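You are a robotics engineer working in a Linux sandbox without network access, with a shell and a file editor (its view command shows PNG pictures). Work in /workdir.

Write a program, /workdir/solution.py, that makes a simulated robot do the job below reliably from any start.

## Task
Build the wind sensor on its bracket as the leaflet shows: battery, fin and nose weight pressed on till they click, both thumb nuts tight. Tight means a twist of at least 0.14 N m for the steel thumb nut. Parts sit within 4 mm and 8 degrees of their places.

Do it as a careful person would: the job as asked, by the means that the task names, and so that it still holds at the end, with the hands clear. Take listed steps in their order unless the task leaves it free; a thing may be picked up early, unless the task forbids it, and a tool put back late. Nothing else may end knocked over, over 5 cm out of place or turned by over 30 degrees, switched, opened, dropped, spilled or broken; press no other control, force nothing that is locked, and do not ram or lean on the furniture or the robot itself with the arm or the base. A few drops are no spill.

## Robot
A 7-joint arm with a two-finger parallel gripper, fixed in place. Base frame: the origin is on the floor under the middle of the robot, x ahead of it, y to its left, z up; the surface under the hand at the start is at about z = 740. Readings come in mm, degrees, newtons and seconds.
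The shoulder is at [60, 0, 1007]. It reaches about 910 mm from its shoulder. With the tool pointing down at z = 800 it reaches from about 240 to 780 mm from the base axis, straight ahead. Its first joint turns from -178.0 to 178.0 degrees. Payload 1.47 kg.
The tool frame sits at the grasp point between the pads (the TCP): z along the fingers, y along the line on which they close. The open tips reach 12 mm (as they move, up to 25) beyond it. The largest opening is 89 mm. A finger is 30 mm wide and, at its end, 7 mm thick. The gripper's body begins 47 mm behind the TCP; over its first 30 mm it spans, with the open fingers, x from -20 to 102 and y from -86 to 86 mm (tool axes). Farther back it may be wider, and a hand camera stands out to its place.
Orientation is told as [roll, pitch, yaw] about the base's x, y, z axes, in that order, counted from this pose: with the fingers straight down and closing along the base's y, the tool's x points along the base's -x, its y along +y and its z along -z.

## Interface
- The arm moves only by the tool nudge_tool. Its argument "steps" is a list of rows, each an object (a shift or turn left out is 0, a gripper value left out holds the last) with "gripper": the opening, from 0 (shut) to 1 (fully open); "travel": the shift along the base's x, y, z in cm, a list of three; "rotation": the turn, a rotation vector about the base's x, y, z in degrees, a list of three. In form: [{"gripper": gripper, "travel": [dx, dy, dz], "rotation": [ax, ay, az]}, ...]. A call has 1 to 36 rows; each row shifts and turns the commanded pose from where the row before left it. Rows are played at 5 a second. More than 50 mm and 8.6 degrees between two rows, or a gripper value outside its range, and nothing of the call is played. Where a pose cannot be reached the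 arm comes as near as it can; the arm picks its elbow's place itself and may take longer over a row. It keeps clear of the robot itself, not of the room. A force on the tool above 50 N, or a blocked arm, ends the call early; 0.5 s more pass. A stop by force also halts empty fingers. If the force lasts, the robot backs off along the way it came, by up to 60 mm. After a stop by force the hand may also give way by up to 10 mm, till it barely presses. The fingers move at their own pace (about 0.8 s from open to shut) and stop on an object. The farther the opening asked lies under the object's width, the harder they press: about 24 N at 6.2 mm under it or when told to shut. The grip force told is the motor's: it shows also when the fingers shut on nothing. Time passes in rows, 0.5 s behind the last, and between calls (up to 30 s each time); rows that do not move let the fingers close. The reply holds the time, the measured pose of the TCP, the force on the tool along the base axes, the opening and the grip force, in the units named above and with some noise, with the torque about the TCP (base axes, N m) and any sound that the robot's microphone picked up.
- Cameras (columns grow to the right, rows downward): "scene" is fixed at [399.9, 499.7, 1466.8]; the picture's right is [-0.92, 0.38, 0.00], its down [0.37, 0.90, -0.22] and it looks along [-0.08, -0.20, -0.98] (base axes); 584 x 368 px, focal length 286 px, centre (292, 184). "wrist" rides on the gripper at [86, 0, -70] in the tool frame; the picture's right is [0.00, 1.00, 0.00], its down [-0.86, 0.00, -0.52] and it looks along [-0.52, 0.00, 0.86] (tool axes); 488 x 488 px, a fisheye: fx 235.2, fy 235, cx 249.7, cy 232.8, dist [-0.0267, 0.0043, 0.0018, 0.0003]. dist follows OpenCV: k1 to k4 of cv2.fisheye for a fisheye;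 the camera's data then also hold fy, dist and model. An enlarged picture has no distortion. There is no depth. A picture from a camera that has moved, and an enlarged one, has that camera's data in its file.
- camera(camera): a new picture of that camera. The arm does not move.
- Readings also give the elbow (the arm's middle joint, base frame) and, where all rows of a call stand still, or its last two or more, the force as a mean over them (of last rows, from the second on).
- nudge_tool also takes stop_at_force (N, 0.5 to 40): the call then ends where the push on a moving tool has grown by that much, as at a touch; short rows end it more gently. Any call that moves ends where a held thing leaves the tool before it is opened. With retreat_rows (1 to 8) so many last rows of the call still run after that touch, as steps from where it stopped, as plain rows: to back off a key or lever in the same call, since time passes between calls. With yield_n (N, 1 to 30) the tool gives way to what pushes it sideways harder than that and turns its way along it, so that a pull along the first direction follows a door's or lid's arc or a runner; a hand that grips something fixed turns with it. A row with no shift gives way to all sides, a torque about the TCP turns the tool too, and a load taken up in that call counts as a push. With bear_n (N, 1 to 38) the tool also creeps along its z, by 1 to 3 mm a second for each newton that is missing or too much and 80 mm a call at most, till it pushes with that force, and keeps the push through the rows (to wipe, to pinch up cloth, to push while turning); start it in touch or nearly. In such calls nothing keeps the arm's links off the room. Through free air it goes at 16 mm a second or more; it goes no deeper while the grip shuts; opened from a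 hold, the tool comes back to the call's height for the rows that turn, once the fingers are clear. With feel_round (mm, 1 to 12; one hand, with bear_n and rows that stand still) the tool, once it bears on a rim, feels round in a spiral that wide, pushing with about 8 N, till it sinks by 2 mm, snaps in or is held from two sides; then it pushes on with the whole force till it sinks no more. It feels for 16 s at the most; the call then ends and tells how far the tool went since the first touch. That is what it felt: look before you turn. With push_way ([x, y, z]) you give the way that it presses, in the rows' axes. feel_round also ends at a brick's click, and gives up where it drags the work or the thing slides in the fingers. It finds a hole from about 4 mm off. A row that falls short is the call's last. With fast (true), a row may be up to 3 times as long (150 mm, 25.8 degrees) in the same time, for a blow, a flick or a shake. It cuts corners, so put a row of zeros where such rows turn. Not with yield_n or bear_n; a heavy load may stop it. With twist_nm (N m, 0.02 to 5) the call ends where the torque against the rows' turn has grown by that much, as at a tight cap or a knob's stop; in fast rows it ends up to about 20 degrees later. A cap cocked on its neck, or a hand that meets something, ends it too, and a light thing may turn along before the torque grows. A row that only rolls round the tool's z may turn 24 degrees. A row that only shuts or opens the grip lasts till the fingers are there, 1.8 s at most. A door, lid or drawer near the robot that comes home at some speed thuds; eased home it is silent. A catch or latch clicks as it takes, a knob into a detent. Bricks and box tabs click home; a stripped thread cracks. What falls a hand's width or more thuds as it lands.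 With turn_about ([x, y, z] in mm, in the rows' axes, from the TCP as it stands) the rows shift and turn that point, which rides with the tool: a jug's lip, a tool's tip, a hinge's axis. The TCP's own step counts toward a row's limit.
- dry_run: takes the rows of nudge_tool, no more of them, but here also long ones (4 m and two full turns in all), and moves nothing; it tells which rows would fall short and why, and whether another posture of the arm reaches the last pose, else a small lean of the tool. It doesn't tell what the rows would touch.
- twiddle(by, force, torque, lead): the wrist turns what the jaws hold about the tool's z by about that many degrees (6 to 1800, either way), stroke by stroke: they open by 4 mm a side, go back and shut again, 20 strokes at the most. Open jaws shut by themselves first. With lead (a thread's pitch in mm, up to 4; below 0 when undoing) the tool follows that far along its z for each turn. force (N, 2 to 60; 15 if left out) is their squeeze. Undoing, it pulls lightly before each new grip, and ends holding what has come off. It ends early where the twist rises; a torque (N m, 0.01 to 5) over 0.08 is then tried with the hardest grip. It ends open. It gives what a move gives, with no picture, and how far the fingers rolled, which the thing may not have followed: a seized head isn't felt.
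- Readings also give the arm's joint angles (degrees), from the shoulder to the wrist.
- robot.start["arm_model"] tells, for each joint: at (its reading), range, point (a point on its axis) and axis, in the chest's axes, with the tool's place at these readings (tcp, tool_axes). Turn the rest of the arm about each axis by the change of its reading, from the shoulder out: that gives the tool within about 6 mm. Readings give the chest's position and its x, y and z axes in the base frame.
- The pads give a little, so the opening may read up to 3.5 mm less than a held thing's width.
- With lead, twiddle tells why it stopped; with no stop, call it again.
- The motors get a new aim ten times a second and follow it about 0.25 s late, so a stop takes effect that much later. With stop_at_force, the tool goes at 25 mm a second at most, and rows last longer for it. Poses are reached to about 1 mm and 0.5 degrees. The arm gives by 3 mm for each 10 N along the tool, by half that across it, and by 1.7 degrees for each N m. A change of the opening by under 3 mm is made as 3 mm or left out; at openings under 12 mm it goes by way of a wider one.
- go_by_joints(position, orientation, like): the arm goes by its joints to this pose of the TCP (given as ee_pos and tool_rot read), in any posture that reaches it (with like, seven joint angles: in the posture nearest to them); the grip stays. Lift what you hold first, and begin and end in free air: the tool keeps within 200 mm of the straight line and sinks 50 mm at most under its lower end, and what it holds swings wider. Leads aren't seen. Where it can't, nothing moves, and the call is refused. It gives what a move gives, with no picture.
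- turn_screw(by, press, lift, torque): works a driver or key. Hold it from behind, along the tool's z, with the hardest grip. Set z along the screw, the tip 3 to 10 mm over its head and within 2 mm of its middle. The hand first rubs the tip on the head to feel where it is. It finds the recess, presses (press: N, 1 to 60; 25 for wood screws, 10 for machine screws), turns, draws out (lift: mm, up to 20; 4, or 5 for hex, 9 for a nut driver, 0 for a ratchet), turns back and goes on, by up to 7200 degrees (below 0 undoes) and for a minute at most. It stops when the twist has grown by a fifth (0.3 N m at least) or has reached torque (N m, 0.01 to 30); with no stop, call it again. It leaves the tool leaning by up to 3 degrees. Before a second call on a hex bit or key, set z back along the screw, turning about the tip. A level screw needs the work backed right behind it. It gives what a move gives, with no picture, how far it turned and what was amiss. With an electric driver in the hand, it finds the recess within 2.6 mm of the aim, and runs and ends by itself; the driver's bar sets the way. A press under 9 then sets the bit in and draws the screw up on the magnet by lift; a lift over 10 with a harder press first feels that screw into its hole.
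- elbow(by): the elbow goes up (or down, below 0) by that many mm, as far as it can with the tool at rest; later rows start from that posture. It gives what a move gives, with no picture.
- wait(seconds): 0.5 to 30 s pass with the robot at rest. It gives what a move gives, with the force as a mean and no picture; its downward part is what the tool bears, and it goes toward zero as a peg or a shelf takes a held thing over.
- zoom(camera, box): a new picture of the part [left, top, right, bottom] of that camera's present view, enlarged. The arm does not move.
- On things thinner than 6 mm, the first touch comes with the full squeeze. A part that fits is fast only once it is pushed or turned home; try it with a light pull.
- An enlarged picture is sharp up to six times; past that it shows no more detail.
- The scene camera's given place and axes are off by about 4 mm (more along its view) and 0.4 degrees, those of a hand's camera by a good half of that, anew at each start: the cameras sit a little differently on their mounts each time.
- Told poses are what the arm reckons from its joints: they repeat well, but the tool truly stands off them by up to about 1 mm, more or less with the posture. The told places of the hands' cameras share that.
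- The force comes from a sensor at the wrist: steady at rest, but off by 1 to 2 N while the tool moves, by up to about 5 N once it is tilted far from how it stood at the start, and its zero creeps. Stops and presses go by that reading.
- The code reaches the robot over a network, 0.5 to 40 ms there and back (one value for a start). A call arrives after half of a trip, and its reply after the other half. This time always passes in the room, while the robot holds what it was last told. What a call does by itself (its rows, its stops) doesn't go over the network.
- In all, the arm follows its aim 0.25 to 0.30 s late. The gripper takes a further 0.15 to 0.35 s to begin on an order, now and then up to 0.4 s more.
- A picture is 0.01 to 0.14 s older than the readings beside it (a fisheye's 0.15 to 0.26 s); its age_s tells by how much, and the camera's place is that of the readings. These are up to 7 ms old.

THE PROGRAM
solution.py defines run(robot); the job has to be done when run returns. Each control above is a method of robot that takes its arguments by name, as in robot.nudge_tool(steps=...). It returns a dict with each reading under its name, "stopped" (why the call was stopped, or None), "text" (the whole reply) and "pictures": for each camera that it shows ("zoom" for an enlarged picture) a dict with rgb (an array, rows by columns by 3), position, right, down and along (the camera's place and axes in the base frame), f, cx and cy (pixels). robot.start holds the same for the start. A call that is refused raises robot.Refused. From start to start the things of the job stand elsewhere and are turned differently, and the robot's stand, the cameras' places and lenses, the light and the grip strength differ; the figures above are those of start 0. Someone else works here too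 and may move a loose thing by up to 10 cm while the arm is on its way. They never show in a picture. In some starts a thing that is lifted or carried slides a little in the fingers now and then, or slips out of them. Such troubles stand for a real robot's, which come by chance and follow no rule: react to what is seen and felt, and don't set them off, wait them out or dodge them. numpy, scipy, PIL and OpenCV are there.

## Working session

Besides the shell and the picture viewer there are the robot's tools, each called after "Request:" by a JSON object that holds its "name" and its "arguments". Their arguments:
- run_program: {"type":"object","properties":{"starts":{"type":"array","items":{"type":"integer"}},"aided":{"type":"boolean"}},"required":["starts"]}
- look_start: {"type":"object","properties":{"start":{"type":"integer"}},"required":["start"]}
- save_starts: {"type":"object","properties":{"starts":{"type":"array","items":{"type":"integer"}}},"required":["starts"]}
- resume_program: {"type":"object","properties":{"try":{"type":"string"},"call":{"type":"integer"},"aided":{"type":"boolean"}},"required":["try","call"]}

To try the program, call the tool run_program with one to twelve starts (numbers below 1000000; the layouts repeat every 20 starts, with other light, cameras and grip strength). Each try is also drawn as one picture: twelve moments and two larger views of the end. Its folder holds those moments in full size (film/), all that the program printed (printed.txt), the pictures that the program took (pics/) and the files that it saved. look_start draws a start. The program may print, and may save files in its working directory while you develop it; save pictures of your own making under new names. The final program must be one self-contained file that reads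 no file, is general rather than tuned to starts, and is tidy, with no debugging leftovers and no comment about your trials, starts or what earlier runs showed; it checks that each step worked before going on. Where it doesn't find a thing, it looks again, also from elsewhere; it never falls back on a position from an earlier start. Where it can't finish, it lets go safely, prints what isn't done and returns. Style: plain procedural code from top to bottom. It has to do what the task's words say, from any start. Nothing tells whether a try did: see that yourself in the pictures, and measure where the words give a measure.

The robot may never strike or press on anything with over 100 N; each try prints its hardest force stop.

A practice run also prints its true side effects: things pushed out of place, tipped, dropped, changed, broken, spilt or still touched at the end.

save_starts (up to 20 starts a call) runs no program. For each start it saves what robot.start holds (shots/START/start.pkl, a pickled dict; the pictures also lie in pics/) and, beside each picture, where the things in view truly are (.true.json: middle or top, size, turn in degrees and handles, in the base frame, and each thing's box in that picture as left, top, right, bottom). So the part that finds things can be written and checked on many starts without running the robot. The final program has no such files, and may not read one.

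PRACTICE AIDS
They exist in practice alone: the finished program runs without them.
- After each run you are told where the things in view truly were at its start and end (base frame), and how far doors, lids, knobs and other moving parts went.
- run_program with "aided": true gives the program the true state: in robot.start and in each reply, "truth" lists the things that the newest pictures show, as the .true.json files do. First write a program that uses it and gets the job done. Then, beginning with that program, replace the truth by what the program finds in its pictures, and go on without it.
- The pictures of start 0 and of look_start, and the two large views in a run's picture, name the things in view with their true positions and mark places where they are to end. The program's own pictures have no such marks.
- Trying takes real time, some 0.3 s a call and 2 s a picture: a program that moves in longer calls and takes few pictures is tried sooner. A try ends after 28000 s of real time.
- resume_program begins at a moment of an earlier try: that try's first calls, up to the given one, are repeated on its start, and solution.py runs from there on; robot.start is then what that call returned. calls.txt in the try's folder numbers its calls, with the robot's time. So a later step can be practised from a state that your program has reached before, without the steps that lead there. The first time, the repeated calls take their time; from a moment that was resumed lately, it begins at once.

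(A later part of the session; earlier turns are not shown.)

```bash
cd /workdir/dev; ls; cat build.sh; wc -l *.py | tail -40
```

```text
a_geom.py
b_models.py
base.py
br.pkl
build.sh
c_fit.py
cal0.pkl
chaos.py
d_arm.py
dbg.py
dv.py
e_hand.py
ed.py
f_find.py
fake.py
finlog.py
g_plan.py
gr.py
h_job.py
lay.py
leaf.pkl
lg.sh
mont.py
obs7.pkl
off.py
old
p1.py
p7.pkl
pf.py
raw.sh
res.sh
rf.py
st.py
sv.py
sw.py
t1.py
t10.py
t11.py
t12.py
t13.py
t14.py
t15.py
t16.py
t17.py
t18.py
t19.py
t2.py
t20.py
t21.py
t22.py
t23.py
t24.py
t25.py
t26.py
t27.py
t28.py
t29.py
t3.py
t4.py
t5.py
t6.py
t7.py
t8.py
t9.py
top.py
tri.py
vw.py
x1.py
x2.py
x3.py
#!/bin/bash
cd /workdir/dev
for f in $(ls [a-m]_*.py) dbg.py "$@"; do grep -v '^from [a-m]_[a-z]* import \*' $f; echo; echo; done > ../solution.py
python3 -m py_compile ../solution.py
    33 rf.py
    13 st.py
    16 sv.py
    21 sw.py
    20 t1.py
    16 t10.py
    14 t11.py
    16 t12.py
    12 t13.py
     6 t14.py
    15 t15.py
     5 t16.py
     9 t17.py
    37 t18.py
    22 t19.py
     8 t2.py
    10 t20.py
    12 t21.py
     3 t22.py
    23 t23.py
    14 t24.py
    13 t25.py
     9 t26.py
    14 t27.py
    14 t28.py
    14 t29.py
     7 t3.py
     6 t4.py
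    18 t5.py
     6 t6.py
    19 t7.py
    11 t8.py
     5 t9.py
    15 top.py
    21 tri.py
    14 vw.py
    38 x1.py
     4 x2.py
    21 x3.py
  3291 total
```

```bash
cd /workdir/dev; ./build.sh; wc -l ../solution.py; cat chaos.py; cat dbg.py; cat h_job.py
```

```text
2309 ../solution.py
_follow,_pick,_probe,_persist,_learn=follow,pick,probe,persist,learn_arm
CH=SimpleNamespace(due=None,count=0,rng=None,P=0.45,MAX=6,kinds=collections.Counter())
def learn_arm(robot):
    _learn(robot); CH.rng=np.random.default_rng(int(abs(robot.start['pictures']['wrist']['rgb'].astype(int).sum()))%100000)
def slip():
    CH.count+=1; CH.kinds[kind_of(arm.held)]+=1; k=kind_of(arm.held); say('CHAOS',arm.held,CH.due,'height %.0f'%(arm.pose[2,3]-TABLE)); CH.due=None
    set_grip(arm.opening+14); set_grip(0)
    raise Trouble('chaos')
def pick(plan):
    _pick(plan); CH.due=None
    if CH.rng.random()<CH.P/(1+2*CH.kinds[kind_of(plan.name)]) and CH.count<CH.MAX: CH.due=CH.rng.choice(['now','way','way','way','over'])
    if CH.due=='now': slip()
def follow(kind,way,halvings=2):
    if arm.held and CH.due=='way' and kind=='joints' and len(way)>6:
        due,CH.due=CH.due,None; _follow(kind,way[:CH.rng.integers(3,len(way))]); CH.due=due; slip()
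    _follow(kind,way,halvings)
def probe(todo,over):
    if CH.due: slip()
    return _probe(todo,over)
def persist(action,*a):
    try: return _persist(action,*a)
    except Trouble as e:
        say('GAVE UP',e); told('')
        raise
import pickle, time, os
VIEWS=[]; CALLS=[0]
def keep_view(view,reply,cam='zoom'):
    p=dict(reply["pictures"][cam]); p['rgb']=cv2.imencode('.png',np.asarray(p['rgb'],np.uint8))[1]; VIEWS.append(dict(pic=p,tool=arm.pose.copy(),opening=arm.opening,joints=arm.joints.copy(),mount=arm.mount.copy(),held=arm.held,in_hand=arm.in_hand,truth=reply.get('truth'),world={k:v.pose.copy() for k,v in world.items()}))
    view.n=len(VIEWS)-1
    pickle.dump(VIEWS[-1],open('view%03d.pkl'%view.n,'wb')); VIEWS[-1]=None
np.set_printoptions(suppress=True,precision=2,linewidth=170)
class Logged:
    def __init__(s,r): s.r=r; s.start=r.start; s.Refused=r.Refused; s.f=open('log.txt','w'); s.t0=time.time()
    def __getattr__(s,k):
        def call(**a):
            try: rep=getattr(s.r,k)(**a); CALLS[0]+=1
            except s.Refused as e: print('# REFUSED',k,e,{x:np.round(y,1).tolist() for x,y in a.items() if x!="steps"},file=s.f,flush=True); raise
            short={x:((len(y),np.round(np.sum([r.get('travel',[0,0,0]) for r in y],0)*10,2).tolist(),np.round(np.sum([r.get('rotation',[0,0,0]) for r in y],0),2).tolist()) if x=='steps' else np.round(y,2).tolist() if not isinstance(y,str) else y) for x,y in a.items()}
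            extra={x:y for x,y in rep.items() if x not in ('pictures','truth','text','time_s','ee_pos','tool_rot','wrist_force','moment','width','grasp_force','joint angles','elbow','chest position','chest axes') and y is not None and x[:6] not in('joints','stoppe') and 'times' not in x}; extra.update({'stopped':rep['stopped'][:70]} if rep.get('stopped') else {})
            words=[l for l in rep['text'].split('\n') if l.split(':')[0] not in rep and k!='zoom']
            print(CALLS[0],k,short,'t',rep.get('time_s'),'real %d'%(time.time()-s.t0),*([len(VIEWS)] if k=='zoom' else [rep.get(x) for x in ('ee_pos','tool_rot','wrist_force','moment','width','grasp_force','joint angles')]),extra,' | '.join(words),file=s.f,flush=True)
            return rep
        return call
def say(*a):
    print('#',*a,file=arm.robot.f,flush=True)
def checkpoint(tag):
    a={k:v for k,v in vars(arm).items() if k not in('robot','reply')}
    w={n:{k:v for k,v in vars(i).items() if k!='model'} for n,i in world.items()}
    pickle.dump((a,w,CALLS[0],(table.spots,lost,table.tone,table.gain),[{k:v for k,v in vars(x).items()} for x in STEPS]),open(f'state_{tag}.pkl','wb')); say('checkpoint',tag,CALLS[0])
def restore(robot,run,tag):
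    import glob
    a,w,CALLS[0],top,steps=pickle.load(open(glob.glob(f'/workdir/runs/{run.rstrip("/")}{"" if run[-1]=="/" else "*"}/state_{tag}.pkl')[0],'rb'))
    vars(arm).update(a); world.clear(); table.spots[:]=top[0]; table.tone=top[2]; table.gain=top[3] if len(top)>3 else 1; lost.update(top[1])
    for n,i in w.items(): world[n]=SimpleNamespace(model=LEAFLET if n=='leaflet' else KINDS[kind_of(n)][0],**i)
    for x,y in zip(STEPS,steps): vars(x).update({k:v for k,v in y.items() if k not in('kind','base','seat','entry','rests_at','focus')})
    if robot: arm.robot=Logged(robot); note(robot.start); arm.aim=a['aim']
def from_truth(t):
    c,y=np.array(t['centre']),t['yaw']; foot=[c[0],c[1],t['foot_top_z'][0]]; n=t['name']
    if n=='wind cup': return 'cup',CUP,upright(c,y)@turn(y=-10.5)@turn(x=-90)@shift(-33,-5.5,-7)
    if n=='vane arm': return 'vane',VANE,upright(foot,y)@shift(-36)
    if n=='tail fin': return 'fin',FIN,upright(foot,y)@shift(-6,0,12)
    k,m={'bearing':('bearing',BEARING),'rotor hub':('hub',HUB),'nose weight':('nose',NOSE),'sensor battery':('battery',BATTERY),'steel thumb nut':('nut',NUT),'cup stand':('cup stand',CUP_STAND),'fin stand':('fin stand',FIN_STAND),'leaflet':('leaflet',LEAFLET)}[n]
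    return k,m,upright(foot,y)
def seed0(robot):
    learn_arm(robot); arm.robot=Logged(robot); arm.mount=nudged(np.eye(4),[1.71,-0.52,1.24,0.07,-0.05,-0.31])
    world['bracket']=SimpleNamespace(model=BRACKET,pose=upright((530.5,347.7,740),-44.8)); world['leaflet']=SimpleNamespace(model=LEAFLET,pose=upright((709,602,740),-40))
    world['fin stand']=SimpleNamespace(model=FIN_STAND,pose=upright((772,163,740),-53))
    for t in robot.start['truth']:
        k,m,T=from_truth(t)
        if k in('cup','bearing','nut'): k+=' %d'%(1+sum(n[:-2]==k for n in world))
        world[k]=SimpleNamespace(model=m,pose=T)
def told(name):
    t=[t for t in arm.robot.camera(camera='scene')['truth'] if name in t['name']]
    for x in t: say('truth',x['name'],apply(inverse(world['bracket'].pose),x['centre']),'yaw',wrap(x['yaw']-yaw_of(world['bracket'].pose)),'tilt',x['tilt'],x['foot_top_z'])
from g_plan import *
# ---------------------------------------------------------------- the leaflet's steps

def post(x, z):
    return [(x - 20, 0, z), (x + 20, 0, z), (x, 20, z), (x, -20, z), (x, 0, z + 51)]


def step(kind, base, seat, entry, rests_at, focus, dip=0.0):
    """One part's place on its base. It starts to go in at entry mm over its seat, and sinks to rests_at unforced.

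    focus holds the points of the base to look at before it goes in; the base may dip by some mm at a touch.
    """
    return SimpleNamespace(kind=kind, base=base, seat=seat, entry=entry, rests_at=rests_at, focus=focus, dip=dip,
                           name=None, fast=False, done=False)


HOLDER, LOW_POST, TALL_POST = [(x, y, 43 + 12 * (x * y > 0)) for x in (-24, 24) for y in (-17, 17)], post(-120, 56), post(120, 90)
STEPS = [step("battery", "bracket", shift(z=42), 14, 9, HOLDER),
         step("bearing", "bracket", shift(-120, 0, 46), 60, 0, LOW_POST),
         step("bearing", "bracket", shift(120, 0, 80), 60, 0, TALL_POST),
         step("hub", "bracket", shift(*AXLES["hub"]), 38, 0, LOW_POST),
         *[step("cup", "hub", socket, 11, 0, None) for socket in SOCKETS],
         step("vane", "bracket", shift(*AXLES["vane"]), 38, 0, TALL_POST),
         step("nut", "bracket", shift(-120, 0, 97), 9, 6, LOW_POST),
         step("nut", "bracket", shift(120, 0, 131), 9, 6, TALL_POST),
         step("nose", "vane", shift(-52, 0, 12), 12.5, 3, [(-66, -13, 0), (-66, 13, 26), (-38, 13, 0), (-38, -13, 26)]),
         step("fin", "vane", shift(111, 0, 16), 12, 3.5, [(85, -12, 0), (85, 12, 16), (135, 12, 0), (135, -12, 16)], 8)]
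PARTS = ["battery", "bearing 1", "bearing 2", "hub", "cup 1", "cup 2", "cup 3", "vane", "nut 1", "nut 2", "nose", "fin"]
FITS_AS_IT_FELL = ("cup", "vane", "fin")
PROBES = [(0, 0), (2.2, 0), (-2.2, 0), (0, 1.3), (0, -1.3), (4.4, 0), (-4.4, 0)]
HANDY = 14.0
TRIES = 12
lost = {}


def seat_of(todo):
    return world[todo.base].pose @ todo.seat


def loaded_seat(todo):
    """The seat as it stands under a push: the vane has play on its post and dips at its tail."""
    if not todo.dip:
        return seat_of(todo)
    base = world[todo.base].pose
    return upright(apply(base, [0, 0, 14]), yaw_of(base)) @ turn(y=2) @ shift(z=-14) @ todo.seat @ turn(y=1)


# ---------------------------------------------------------------- finding the bracket and the parts

def go_round(middle, distance, *names):
    """Takes the camera to one side of a point after the other, where it can; first to those with a good sight of the named thing."""
    sides = list(np.array([180, 80, 280, 20, 130, 230, 330]) + chance.uniform(-15, 15))
    for share in (0.7, 0.3, 0.0):
        for side, far, lean in itertools.product(sides, (1, 1.4), (0, 15, 30, 45)):
            T = looking_at(middle, azimuth(middle) + side, far * distance, lean, azimuth(middle))
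            if (side in sides and (not names or in_sight(body_of(names[0]), T, *names) >= share)
                    and stance(T, arm.opening, obstacles())[0] < 4):
                sides.remove(side)
                travel(T)
                yield


def middle_of(name):
    return apply(world[name].pose, world[name].model.skin.mean(0))


def locate_bracket():
    """Finds the bracket and the leaflet behind it, and learns from the bracket how the camera sits."""
    world.clear()
    arm.mount, start = np.eye(4), azimuth(arm.pose[:3, 3])
    if not (find(["bracket"], 0.6 * start) or find(["bracket"], -0.6 * start)):
        raise Trouble("the bracket isn't to be seen")
    bracket, found = world["bracket"], []
    bracket.pose = upright((*bracket.pose[:2, 3], TABLE), yaw_of(bracket.pose))
    for by in (0, -25, 25, -50, 50):
        chart = wide_look(overlook(azimuth(apply(bracket.pose, [0, 300, 0])) + by, 540, 370, 35))
        found += [leaflet_pose(chart)] if chart else []
        if found and found[-1][0] > 0.35:
            break
    score, pose = max(found, key=lambda pair: pair[0], default=(0, None))
    say('leaflet', score)  # DBG
    if score > 0.1:
        world["leaflet"] = SimpleNamespace(model=LEAFLET, pose=pose, base=None)
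    views = [snap(apply(bracket.pose, focus), 7) for _ in itertools.islice(go_round(apply(bracket.pose, [0, 0, 70]), 230), 4)
             for focus in (HOLDER, LOW_POST, TALL_POST)]
    if len(views) < 6:
        raise Trouble("the bracket can't be seen from enough sides")
    arm.mount, bracket.pose = calibrate(BRACKET, bracket.pose, views)
    say('mount', offset(np.eye(4), arm.mount), bracket.pose[:3, 3], yaw_of(bracket.pose), len(views))  # DBG
    if fit(BRACKET, bracket.pose, views, STANDING, 1).support < 0.75:
        raise Trouble("what was taken for the bracket doesn't look like it from near by")


def loose(kind=None):
    return [name for name in PARTS if name in world and not world[name].base and kind in (None, kind_of(name))]


def forget(name):
    lost[name] = world.pop(name).pose[:3, 3]
    if name == "fin":
        world.pop("fin stand", None)


def examine(name, spot):
    """Looks at a spot from three sides; tells whether the part lies there."""
    model = KINDS[kind_of(name)][0]
    middle = model.skin.mean(0)
    size = norm(model.skin - middle).max()
    world[name] = item = SimpleNamespace(model=model, pose=shift(*spot - middle), base=None)
    try:
        views = [snap(spot, 1.2 * size + 15) for _ in itertools.islice(go_round(spot, 150 + size, name), 3)]
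    finally:
        del world[name]
    item.pose = identify(kind_of(name), spot, views) if len(views) > 1 else None
    if item.pose is not None:
        world[name] = item
        del lost[name]
    return name in world


def find_again(name):
    """Looks for a part that was lost; it may have fallen, or have been moved with its stand."""
    checked = []
    for T in overlooks(azimuth(lost[name])):
        chart = wide_look(T)
        if chart:
            survey(chart, STANDS)
        for spot in patches(chart, kind_of(name))[:2] if chart else []:
            if sum(norm(spot - other) < 40 for other in checked) < 2:
                checked.append(spot)
                if examine(name, spot):
                    return


def check_up_on(names):
    """Looks from two sides whether these loose parts lie as noted; forgets those that don't."""
    for name in names:
        views = [picture_of(name, 20) for _ in itertools.islice(go_round(middle_of(name), 170, name), 2)]
        if views and not measure_on_table(name, views):
            forget(name)


def missing_parts():
    return [name for name in PARTS if name not in world]


def find_parts():
    """Looks for the parts whose places aren't known; one that was lost may have fallen over."""
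    if unseen := [name for name in missing_parts() if name not in lost]:
        find(unseen + STANDS, azimuth(world["bracket"].pose[:3, 3]))
        lost.update({name: world["bracket"].pose[:3, 3] for name in unseen if name not in world})
        check_up_on([name for name in unseen if name in world and (name == "fin" or world[name].support < 0.76)])
    for name in missing_parts():
        find_again(name)
    if missing_parts():
        raise Trouble("not to be seen: " + ", ".join(missing_parts()))


# ---------------------------------------------------------------- moving parts about

def pick(plan):
    name, grip, before = plan.name, plan.grip, world[plan.name].pose
    item = world[name]
    hover(name, grip)
    hidden = in_sight(body_of(name), arm.pose, name) < 0.6
    if hidden or not measure_on_table(name, [picture_of(name)]):
        hidden = True
        check_up_on([name])
    if name not in world:
        raise Trouble(f"the {name} is no longer where it was")
    moved = cdist(apply(item.pose, item.model.skin[::5]), apply(before, item.model.skin)).min(1).max()
    if moved > 8 or item.pose[:3, 2] @ before[:3, 2] < 0.9 or not postures(item.pose @ grip.tool, 0.999):
        raise Trouble(f"the {name} doesn't lie as it seemed to")
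    tried[name, id(grip)] += 1
    if hidden:
        hover(name, grip)
    take_hold(name, grip)
    start_carrying(name, grip)
    if plan.out.any() and feel_to(shift(*plan.out + 2 * UP) @ arm.aim, 8, 4) > 3:
        let_go()
        raise Trouble(f"the {name} is caught")
    go_straight(shift(z=20) @ arm.aim, 7)
    measure_in_hand()


def set_down(place, height=15.0):
    """Brings the held part to this height over a place, and lowers it by feel."""
    name, item = arm.held, world[arm.held]
    on_table = shift(z=TABLE + item.model.rests[rest_of(item.model, place)][2, 3] - place[2, 3]) @ place
    travel(shift(z=height) @ place @ inverse(arm.in_hand))
    find_in_hand()
    if feel_to(shift(z=9) @ place @ inverse(arm.in_hand), 4, 4) < 3:
        feel_to(shift(z=-3) @ on_table @ inverse(arm.in_hand), 3, 1.5)
    let_go()
    item.pose = on_table
    if not measure_on_table(name, [picture_of(name)]):
        forget(name)
        raise Trouble(f"the {name} didn't stay as it was set down")


def is_caught():
    """Draws the held part straight up if it touches something; tells whether it won't come."""
    touches = clearance(arm.pose, arm.joints, arm.opening, obstacles(), arm.held) < 3
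    return touches and feel_to(shift(z=65) @ arm.aim, 8, 4) > 58


def free_the_hand():
< truncated lines 283-365 >
...      if has_fallen(name) and kind_of(name) not in FITS_AS_IT_FELL or is_in_the_way(name):
                move_aside(name)
            else:
                item.at_hand = item.pose


# ---------------------------------------------------------------- turning the hub and the vane

def spin_model(rotor, by):
    """Turns the hub or the vane in the mind alone."""
    put(rotor, pivoted(world[rotor].pose, shift(*world[rotor].pose[:3, 3]), "z", [by])[0])


def swing(rotor, by):
    """Turns the hub or the vane on its post."""
    cups = riders_of("hub") if rotor == "hub" else []
    if rotor == "vane":
        holds = [("vane", pinch((x, 0, 2), yaw, lean, 11.8)) for x in (45, 70) for yaw in (0, 180) for lean in range(-30, 31, 10)]
    else:
        holds = [(cup, pinch((12, 0, 3), yaw, lean, 11.2)) for cup in cups for yaw in (0, 180) for lean in (0, -10, 10)]
    axis, best = shift(*world[rotor].pose[:3, 3]), (np.inf,)
    angles = np.linspace(0, by, int(abs(by) / 6) + 2)[1:]
    for name, grip in holds or [("hub", grip) for grip in grips_for("hub", "plain")[:72]]:
        T = world[name].pose @ grip.tool
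        cost, joints = stance(T, grip.opening, obstacles(name))
        way = way_through(T, joints, pivoted(T, axis, "z", angles)) if cost + grip.cost < best[0] else None
        if way_is_clear(way, grip.opening, obstacles(rotor, *riders_of(rotor))):
            cost += grip.cost + stance(way[-1][0], grip.opening, obstacles(rotor, *riders_of(rotor)))[0]
            best = min(best, (cost, name, grip), key=lambda entry: entry[0])
    if best[0] == np.inf:
        if abs(by) < 30:
            raise Trouble(f"there is no way to turn the {rotor}")
        swing(rotor, by / 2)
        return swing(rotor, by / 2)
    _, name, grip = best
    say('swing', rotor, by, name, best[0])  # DBG
    hover(name, grip)
    if not measure_base(rotor):
        look_over(rotor)
        raise Trouble(f"the {rotor} didn't stand as it seemed to")
    take_hold(name, grip)
    if name in cups:
        bear_down(6, 5)
    start = arm.pose
    stopped = play(pivoted(arm.aim, axis, "z", angles))["stopped"]
    spin_model(rotor, rotvec(arm.pose @ inverse(start))[2])
    let_go()
    if not measure_base(rotor):
        look_over(rotor)
    if stopped:
        raise Trouble(f"the {rotor} didn't turn as it should")


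def look_over(base, focus=None):
    """Measures the bracket, the hub or the vane from farther off, from one side after the other until it is seen."""
    middle = apply(world[base].pose, np.mean(focus or [(0, 0, 14)], 0))
    if not any(measure_base(base, focus, i > 0) for i, _ in enumerate(go_round(middle, 190))):
        raise Trouble(f"the {base} isn't seen where it should be")


def square_up(rotor):
    """Turns the hub or the vane to stand as the leaflet draws it."""
    look_over(rotor)
    for _ in range(3):
        by = wrap(yaw_of(world["bracket"].pose) - yaw_of(world[rotor].pose), world[rotor].model.symmetry)
        if abs(by) > 2:
            swing(rotor, by)


# ---------------------------------------------------------------- fitting a part

def plan_step(todo):
    """The cheapest plan for a step: which part, which grip, and how far its base is turned first."""
    turns = {"hub": range(-165, 181, 15), "vane": range(-150, 181, 30)}.get(todo.base, [0])
    toll = {"hub": 1.0, "vane": 6.0}.get(todo.base, 0.0)
    best, limit = None, np.inf
    for by, name in itertools.product(sorted(turns, key=abs), loose(todo.kind)):
        fallen, extra = has_fallen(name), (toll + abs(by) / 150) * (by != 0)
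        if fallen and todo.kind not in FITS_AS_IT_FELL:
            continue
        spin_model(todo.base, by) if by else None
        places = spun(loaded_seat(todo), 30 if fallen and todo.kind == "vane" else world[name].model.symmetry)
        most = limit - extra if fallen or todo.kind == "fin" else min(limit - extra, HANDY)
        can_press = todo.kind != "fin" or square_grip(name, loaded_seat(todo))
        plan = can_press and best_grip(name, places, "fallen" if fallen else "fit", most, todo.entry + todo.dip + 14)
        if plan:
            plan.by, plan.spin = by, inverse(loaded_seat(todo)) @ plan.place
            best, limit = plan, plan.cost + extra
        spin_model(todo.base, -by) if by else None
    return best


def height_over(todo):
    return offset(loaded_seat(todo), arm.pose @ arm.in_hand)[2]


def rise_to(todo, height):
    go_straight(shift(*loaded_seat(todo)[:3, 2] * (height - height_over(todo))) @ arm.aim, 6)


def probe(todo, over):
    """Lowers the held part gently along the poses over(height); tells whether it went in."""
    go_straight(over(todo.entry + todo.dip + 2.5))
    feel_to(over(todo.entry - 6), 3, 1)
    if height_over(todo) < todo.entry - 5:
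        feel_to(over(todo.rests_at - 2), 4, 2.5)
    say('felt', offset(over(0) @ arm.in_hand, arm.pose @ arm.in_hand), np.subtract(arm.reply['wrist_force'], arm.idle_force))  # DBG
    stalls = 2 * (todo.dip > 0 and height_over(todo) > todo.entry - 3)
    while height_over(todo) > todo.rests_at + 1.2 and stalls < 2:
        before = height_over(todo)
        bear_down(4 + 2 * stalls, 6, yield_n=1)
        stalls += height_over(todo) > before - 0.7
        say('borne', offset(over(0) @ arm.in_hand, arm.pose @ arm.in_hand), np.subtract(arm.reply['wrist_force'], arm.idle_force))  # DBG
    return height_over(todo) < todo.rests_at + 1.7


def lower_into(todo, spin):
    """Brings the held part over its seat and lowers it until it rests there."""
    def over(height, x=0.0, y=0.0):
        return loaded_seat(todo) @ shift(x, y) @ spin @ shift(z=height) @ inverse(arm.in_hand)

    top = todo.entry + todo.dip
    for _ in range(3):
        travel(over(top + 14))
        measure_in_hand()
        if not measure_base(todo.base, todo.focus):
            look_over(todo.base, todo.focus)
            travel(over(top + 14))
            measure_in_hand()
        go_straight(over(top + 5), 8)
        measure_in_hand()
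        way = straight_way(arm.pose, arm.joints, over(0))
        if (not way or clearance(*way[-1], arm.opening, obstacles()) < -0.5
                or todo.kind == "nut" and norm(apply(arm.in_hand, [0, 0, 9.5])[:2]) > 1.5):
            raise Trouble(f"the {arm.held} sits too awkwardly in the hand")
        for x, y in PROBES if todo.kind == "fin" else PROBES[:1]:
            if probe(todo, functools.partial(over, x=x, y=y)):
                carry_along()
                world[arm.held].base, arm.held = todo.base, None
                return
            rise_to(todo, top + 4)
    raise Trouble(f"the {arm.held} doesn't go in")


def bring_part(todo):
    make_room()
    for _ in range(3):
        if plan := plan_step(todo):
            break
        move_aside(loose(todo.kind)[0])
    else:
        raise Trouble(f"there is no way to bring the {todo.kind} to its place")
    say('plan', plan.name, plan.cost, plan.grip.cost, plan.by, plan.out)  # DBG
    if plan.by:
        swing(todo.base, plan.by)
    pick(plan)
    todo.name, todo.fast, arm.clicks = plan.name, False, 0
    lower_into(todo, plan.spin)


def square_grip(name, pose):
    """The best grip with which to press or turn a part at this pose; None where there is none."""
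    points, best = obstacles(name), (np.inf, None)
    for grip in grips_for(kind_of(name), "square"):
        if grip.cost < min(best[0], 8.5):
            best = min(best, (grip.cost + stance(pose @ grip.tool, grip.opening, points)[0], grip), key=lambda entry: entry[0])
    return best[1]


def take_again(todo):
    """Takes hold of a part that is on its base, as squarely as can be."""
    name = todo.name
    grip = square_grip(name, world[name].pose)
    if grip is None:
        raise Trouble(f"there is no way to take hold of the {name} again")
    hover(name, grip)
    if todo.kind != "fin":
        measure(name, [picture_of(name)], LOOSE)
    take_hold(name, grip)
    return grip


def twiddle(way):
    """Turns the nut in the fingers, down the thread or back; tells whether the turning came to a stop."""
    for _ in range(5):
        reply = note(arm.robot.twiddle(by=1800 * way, force=15, torque=0.22 if way > 0 else 1.0, lead=way))
        arm.aim = arm.pose
        say('twiddle', reply['stopped'], reply.get('fingers rolled'), arm.pose[2, 3] - TABLE, reply['moment'])  # DBG
        if reply["stopped"]:
            return way < 0 or "torque" in reply["stopped"]
    return False


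def seat_again(todo):
    """Lifts a part that sits badly and lowers it anew. One that withstands a light pull is left in."""
    item, grip = world[todo.name], take_again(todo)
    start = arm.aim
    start_carrying(todo.name, grip)
    if todo.kind == "nut" and todo.fast:
        todo.fast = not twiddle(-1)
        set_grip(0)
    if feel_to(shift(z=8 + 0.07 * norm(todo.seat[:2, 3]) * (todo.base != "bracket")) @ arm.aim, 6, 1) > 4:
        go_straight(start)
        arm.held, arm.clicks = None, 1
        return
    item.base, todo.fast, arm.clicks = None, False, 0
    rise_to(todo, todo.entry + todo.dip + 6)
    measure_in_hand()
    lower_into(todo, inverse(seat_of(todo)) @ nearest_seat(todo))


def is_held_squarely(todo):
    """Whether the hand can turn or press a part as it holds it: from above, and the fin low down over its tongue."""
    pads = apply(inverse(arm.in_hand), [0, 0, 10])
    if todo.kind == "fin" and not (arm.width < 10 and abs(pads[0]) < 8 and pads[2] < 42):
        return False
    return arm.pose[2, 2] < (-0.998 if todo.kind == "nut" else -0.74)


def make_fast(todo):
    """Screws a nut tight, or presses a part till it clicks; tells whether that came about."""
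    if todo.rests_at == 0:
        return True
    start = arm.pose
    if not is_held_squarely(todo):
        if todo.kind == "nut":
            note(arm.robot.twiddle(by=170, force=15, lead=1))
            arm.aim = arm.pose
        else:
            bear_down(5, 5)
        let_go()
        if todo.base != "bracket":
            check_seat(todo)
        take_again(todo)
        start = loaded_seat(todo) @ inverse(seat_of(todo)) @ arm.pose
    if todo.kind == "nut":
        return twiddle(1)
    for force in (6, 13, 20, 26, 32):
        if not arm.clicks:
            bear_down(force, at=shift(z=arm.pose[2, 3] - start[2, 3]) @ start)
    return arm.clicks > 0


def check_seat(todo):
    """Looks whether the part that was just let go of is still in its place."""
    put(todo.name, nearest_seat(todo))
    if todo.base != "bracket":
        look_over(todo.base, todo.focus)
    if not (measure_base(todo.name) if todo.name in AXLES else measure(todo.name, [picture_of(todo.name)], LOOSE)):
        raise Trouble(f"the {todo.name} isn't seen in its place")


def nearest_seat(todo):
    """Of the poses in which a part is rightly seated, the one nearest to its own."""
    item = world[todo.name]
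    return min(spun(seat_of(todo), 1 if todo.kind == "vane" else item.model.symmetry), key=lambda T: norm(offset(T, item.pose)[3:]))


def sits_right(todo):
    off = inverse(seat_of(todo)) @ world[todo.name].pose
    say('sits', todo.name, off[:3, 3], lean_of(off))  # DBG
    return todo.fast and norm(off[:2, 3]) < 3.5 and off[2, 3] < 3 and lean_of(off) < 9


def is_at_seat(todo):
    """Looks at a seat from two sides; tells whether its part is there, however it sits."""
    name, seat, views = todo.name, seat_of(todo), []
    item = world.setdefault(name, SimpleNamespace(model=KINDS[todo.kind][0], pose=seat))
    item.base = None
    for _ in itertools.islice(go_round(apply(seat, item.model.skin.mean(0)), 170), 2):
        measure_base(todo.base, todo.focus)
        if not (name in AXLES and measure_base(name, any_way=True)):
            put(name, nearest_seat(todo))
        views.append(picture_of(name, 16))
    seat = nearest_seat(todo)
    guesses = [seat @ shift(z=z) @ turn(x, y) for z in range(0, int(todo.entry) + 9, 4) for x in (-10, 0, 10) for y in (-10, 0, 10)]
    fits = [fit(item.model, item.pose, views, LOOSE, 3, others_than(name)), search(item.model, guesses, views, LOOSE, 2.5, others_than(name))]
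    found = max(fits, key=lambda found: found.support)
    say('review', name, views[0].n, offset(seat, found.pose), found.support)  # DBG
    if is_convincing(todo.kind, found, views, name):
        item.pose, item.base = found.pose, todo.base
        lost.pop(name, None)
    else:
        lost.setdefault(name, world.pop(name).pose[:3, 3])
    return name in world


def fit_part(todo):
    """Does one step of the leaflet, or what is left of it."""
    todo.done = False
    if todo.name in lost and norm(lost[todo.name] - seat_of(todo)[:3, 3]) > 90:
        find_again(todo.name)
    if todo.name and (todo.name in loose() or not is_at_seat(todo)):
        find_parts()
        todo.name = None
    if not todo.name:
        bring_part(todo)
    elif sits_right(todo):
        todo.done = True
        return
    else:
        seat_again(todo)
    todo.fast = make_fast(todo)
    let_go()
    check_seat(todo)
    todo.done = sits_right(todo)
    if not todo.done:
        raise Trouble(f"the {todo.name} doesn't seem to sit right")


def persist(action, *arguments):
    """Tries an action several times, putting things right in between."""
    mishap = None
    for tries_left in range(TRIES - 1, -1, -1):
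        try:
            free_the_hand()
            if mishap is not None:
                check_up_on([name for name in loose() if norm((middle_of(name) - mishap)[:2]) < 150])
            return action(*arguments)
        except (Trouble, arm.robot.Refused) as trouble:
            print(f"{action.__name__}: {trouble}")
            say('TROUBLE', trouble)  # DBG
            mishap = arm.pose[:3, 3]
            if not tries_left:
                raise


def withdraw():
    """Leaves the hand empty and clear of the work, as far as that can be done."""
    with contextlib.suppress(Trouble, arm.robot.Refused):
        free_the_hand()
    with contextlib.suppress(Trouble, arm.robot.Refused):
        if arm.held:
            feel_to(shift(z=TABLE - arm.pose[2, 3]) @ arm.aim, 3, 4)
            let_go()
        travel(overlook(azimuth(arm.pose[:3, 3])))


def run(robot):
    learn_arm(robot)
    arm.robot = Logged(robot)  # DBG
    try:
        persist(locate_bracket)
        persist(find_parts)
        build()
        print("The wind sensor is built.")
    except (Trouble, robot.Refused) as trouble:
        undone = [todo.kind for todo in STEPS if not todo.done] or ["squaring up the hub and the vane"]
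        print(f"Given up: {trouble}. Not done: {', '.join(undone)}.")
    withdraw()


def build(first=0):
    for i, todo in enumerate(STEPS):
        if i < first: continue
        checkpoint(str(i))  # DBG
        if todo.kind == "vane":
            persist(square_up, "hub")
        persist(fit_part, todo)
    checkpoint('e')  # DBG
    for todo in STEPS:
        if todo.kind == "cup":
            persist(fit_part, todo)
    persist(square_up, "hub")
    persist(square_up, "vane")
```

```bash
cd /workdir/dev; sed -n 195,290p h_job.py; OMP_NUM_THREADS=1 timeout 400 python3 fake.py '[6]' 2>&1 | tail -20
```

```text
    item.pose = on_table
    if not measure_on_table(name, [picture_of(name)]):
        forget(name)
        raise Trouble(f"the {name} didn't stay as it was set down")


def is_caught():
    """Draws the held part straight up if it touches something; tells whether it won't come."""
    touches = clearance(arm.pose, arm.joints, arm.opening, obstacles(), arm.held) < 3
    return touches and feel_to(shift(z=65) @ arm.aim, 8, 4) > 58


def free_the_hand():
    """After a mishap: sets down what is held, as upright as can be, or notes that it is gone."""
    name = arm.held
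    was_seen = name and find_in_hand()
    if name and (arm.opening < 1.5 or is_caught()):
        let_go()
        forget(name)
    elif name:
        points, height = obstacles(), 15 if was_seen else 70
        for rest, rise in itertools.product(range(len(world[name].model.rests)), (1, 6, 12, 25)):
            places = spare_places(name, rest, rise)
            costs = [stance(place @ inverse(arm.in_hand), arm.opening + 10, points, height)[0] for place in places]
            if min(costs, default=np.inf) < np.inf:
                return set_down(places[int(np.argmin(costs))], height)
        raise Trouble(f"there is no way to set the {name} down")
    elif arm.width is not None:
        let_go()


def plan_aside(name):
    """A plan to set a part down in a spare place, as upright as can be."""
    plan = None
    if not has_fallen(name):
        places = spare_places(name, 0, 1)
        plan = best_grip(name, places, "plain", HANDY) or best_grip(name, places, "fine")
    for rest in range(len(world[name].model.rests)):
        plan = plan or best_grip(name, spare_places(name, rest, 6), "fallen")
    return plan


def drag(name):
    """Draws a part that no grip suits to a better place, with the shut fingers bearing on it."""
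    plan = best_drag(name)
    if plan is None:
        raise Trouble(f"there is no way to take the {name}")
    T, v = plan
    say('drag', name, T[:3, 3], lean_of(T), v)  # DBG
    set_grip(0)
    travel(shift(z=20) @ T)
    feel_to(shift(z=-4) @ T, 3)
    play(between(arm.aim, shift(*v) @ arm.aim, 4), bear_n=float(np.clip(4 + arm.idle_force[2], 1, 38)), push_way=[0, 0, -1])
    feel_to(shift(z=30) @ arm.aim, 15, 8)
    set_grip(30)
    put(name, shift(*v) @ world[name].pose)
    forget(name)
    raise Trouble(f"the {name} had to be dragged, and has to be found anew")


def move_aside(name):
    """Sets a part down where it is easier to take; if it is hemmed in, a neighbour instead."""
    gap = lambda other: norm(world[other].pose[:3, 3] - world[name].pose[:3, 3])
    plan = next(filter(None, (plan_aside(other) for other in sorted(loose(), key=gap) if gap(other) < 150)), None)
    if plan is None:
        return drag(name)
    say('aside', plan.name, plan.cost, plan.grip.cost, plan.out, plan.place[:3, 3], lean_of(plan.place))  # DBG
    pick(plan)
    set_down(plan.place)


def is_in_the_way(name):
    """Whether a part would be hard to get at once the steps before its own are done."""
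    item, kind, poses = world[name], kind_of(name), {"bracket": world["bracket"].pose}
    if kind == "fin" or cdist(apply(item.pose, item.model.skin[::9])[:, :2], apply(poses["bracket"], SENSOR.skin)[:, :2]).min() > 80:
        return False
    stand_ins = {}
    for i, each in enumerate(STEPS[:max(i for i, each in enumerate(STEPS) if each.kind == kind)]):
        poses[each.kind] = poses[each.base] @ each.seat
        stand_ins[i] = SimpleNamespace(model=ROTOR if (each.kind, kind) == ("hub", "cup") else KINDS[each.kind][0], pose=poses[each.kind])
    world.update(stand_ins)
    plan = best_grip(name, [shift(z=5) @ item.pose], "fallen" if has_fallen(name) else "plain", HANDY)
    for key in stand_ins:
        del world[key]
    return plan is None


def make_room():
    """Stands fallen parts up again, and draws out those that the sensor would come to overhang."""
    find_parts()
    for name in loose():
        item = world[name]
        for _ in range(4):
            if item.pose is getattr(item, "at_hand", None):
                break
            if has_fallen(name) and kind_of(name) not in FITS_AS_IT_FELL or is_in_the_way(name):
6 57s battery 6 0 0|bearing 1 2 0 0|bearing 2 8 5 0|hub 1 0 0 [15  0  0]|cup 2 1 0 -75|swing hub -75 hub 0|cup 3 2 0 -75|swing hub -75 cup 2 3|cup 1 2 0 180|swing hub 180 cup 3 3|swing hub -30 cup 1 3|vane 0 0 0|nut 1 3 2 0|nut 2 3 2 0|nose 1 0 0|fin 1 0 0
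```

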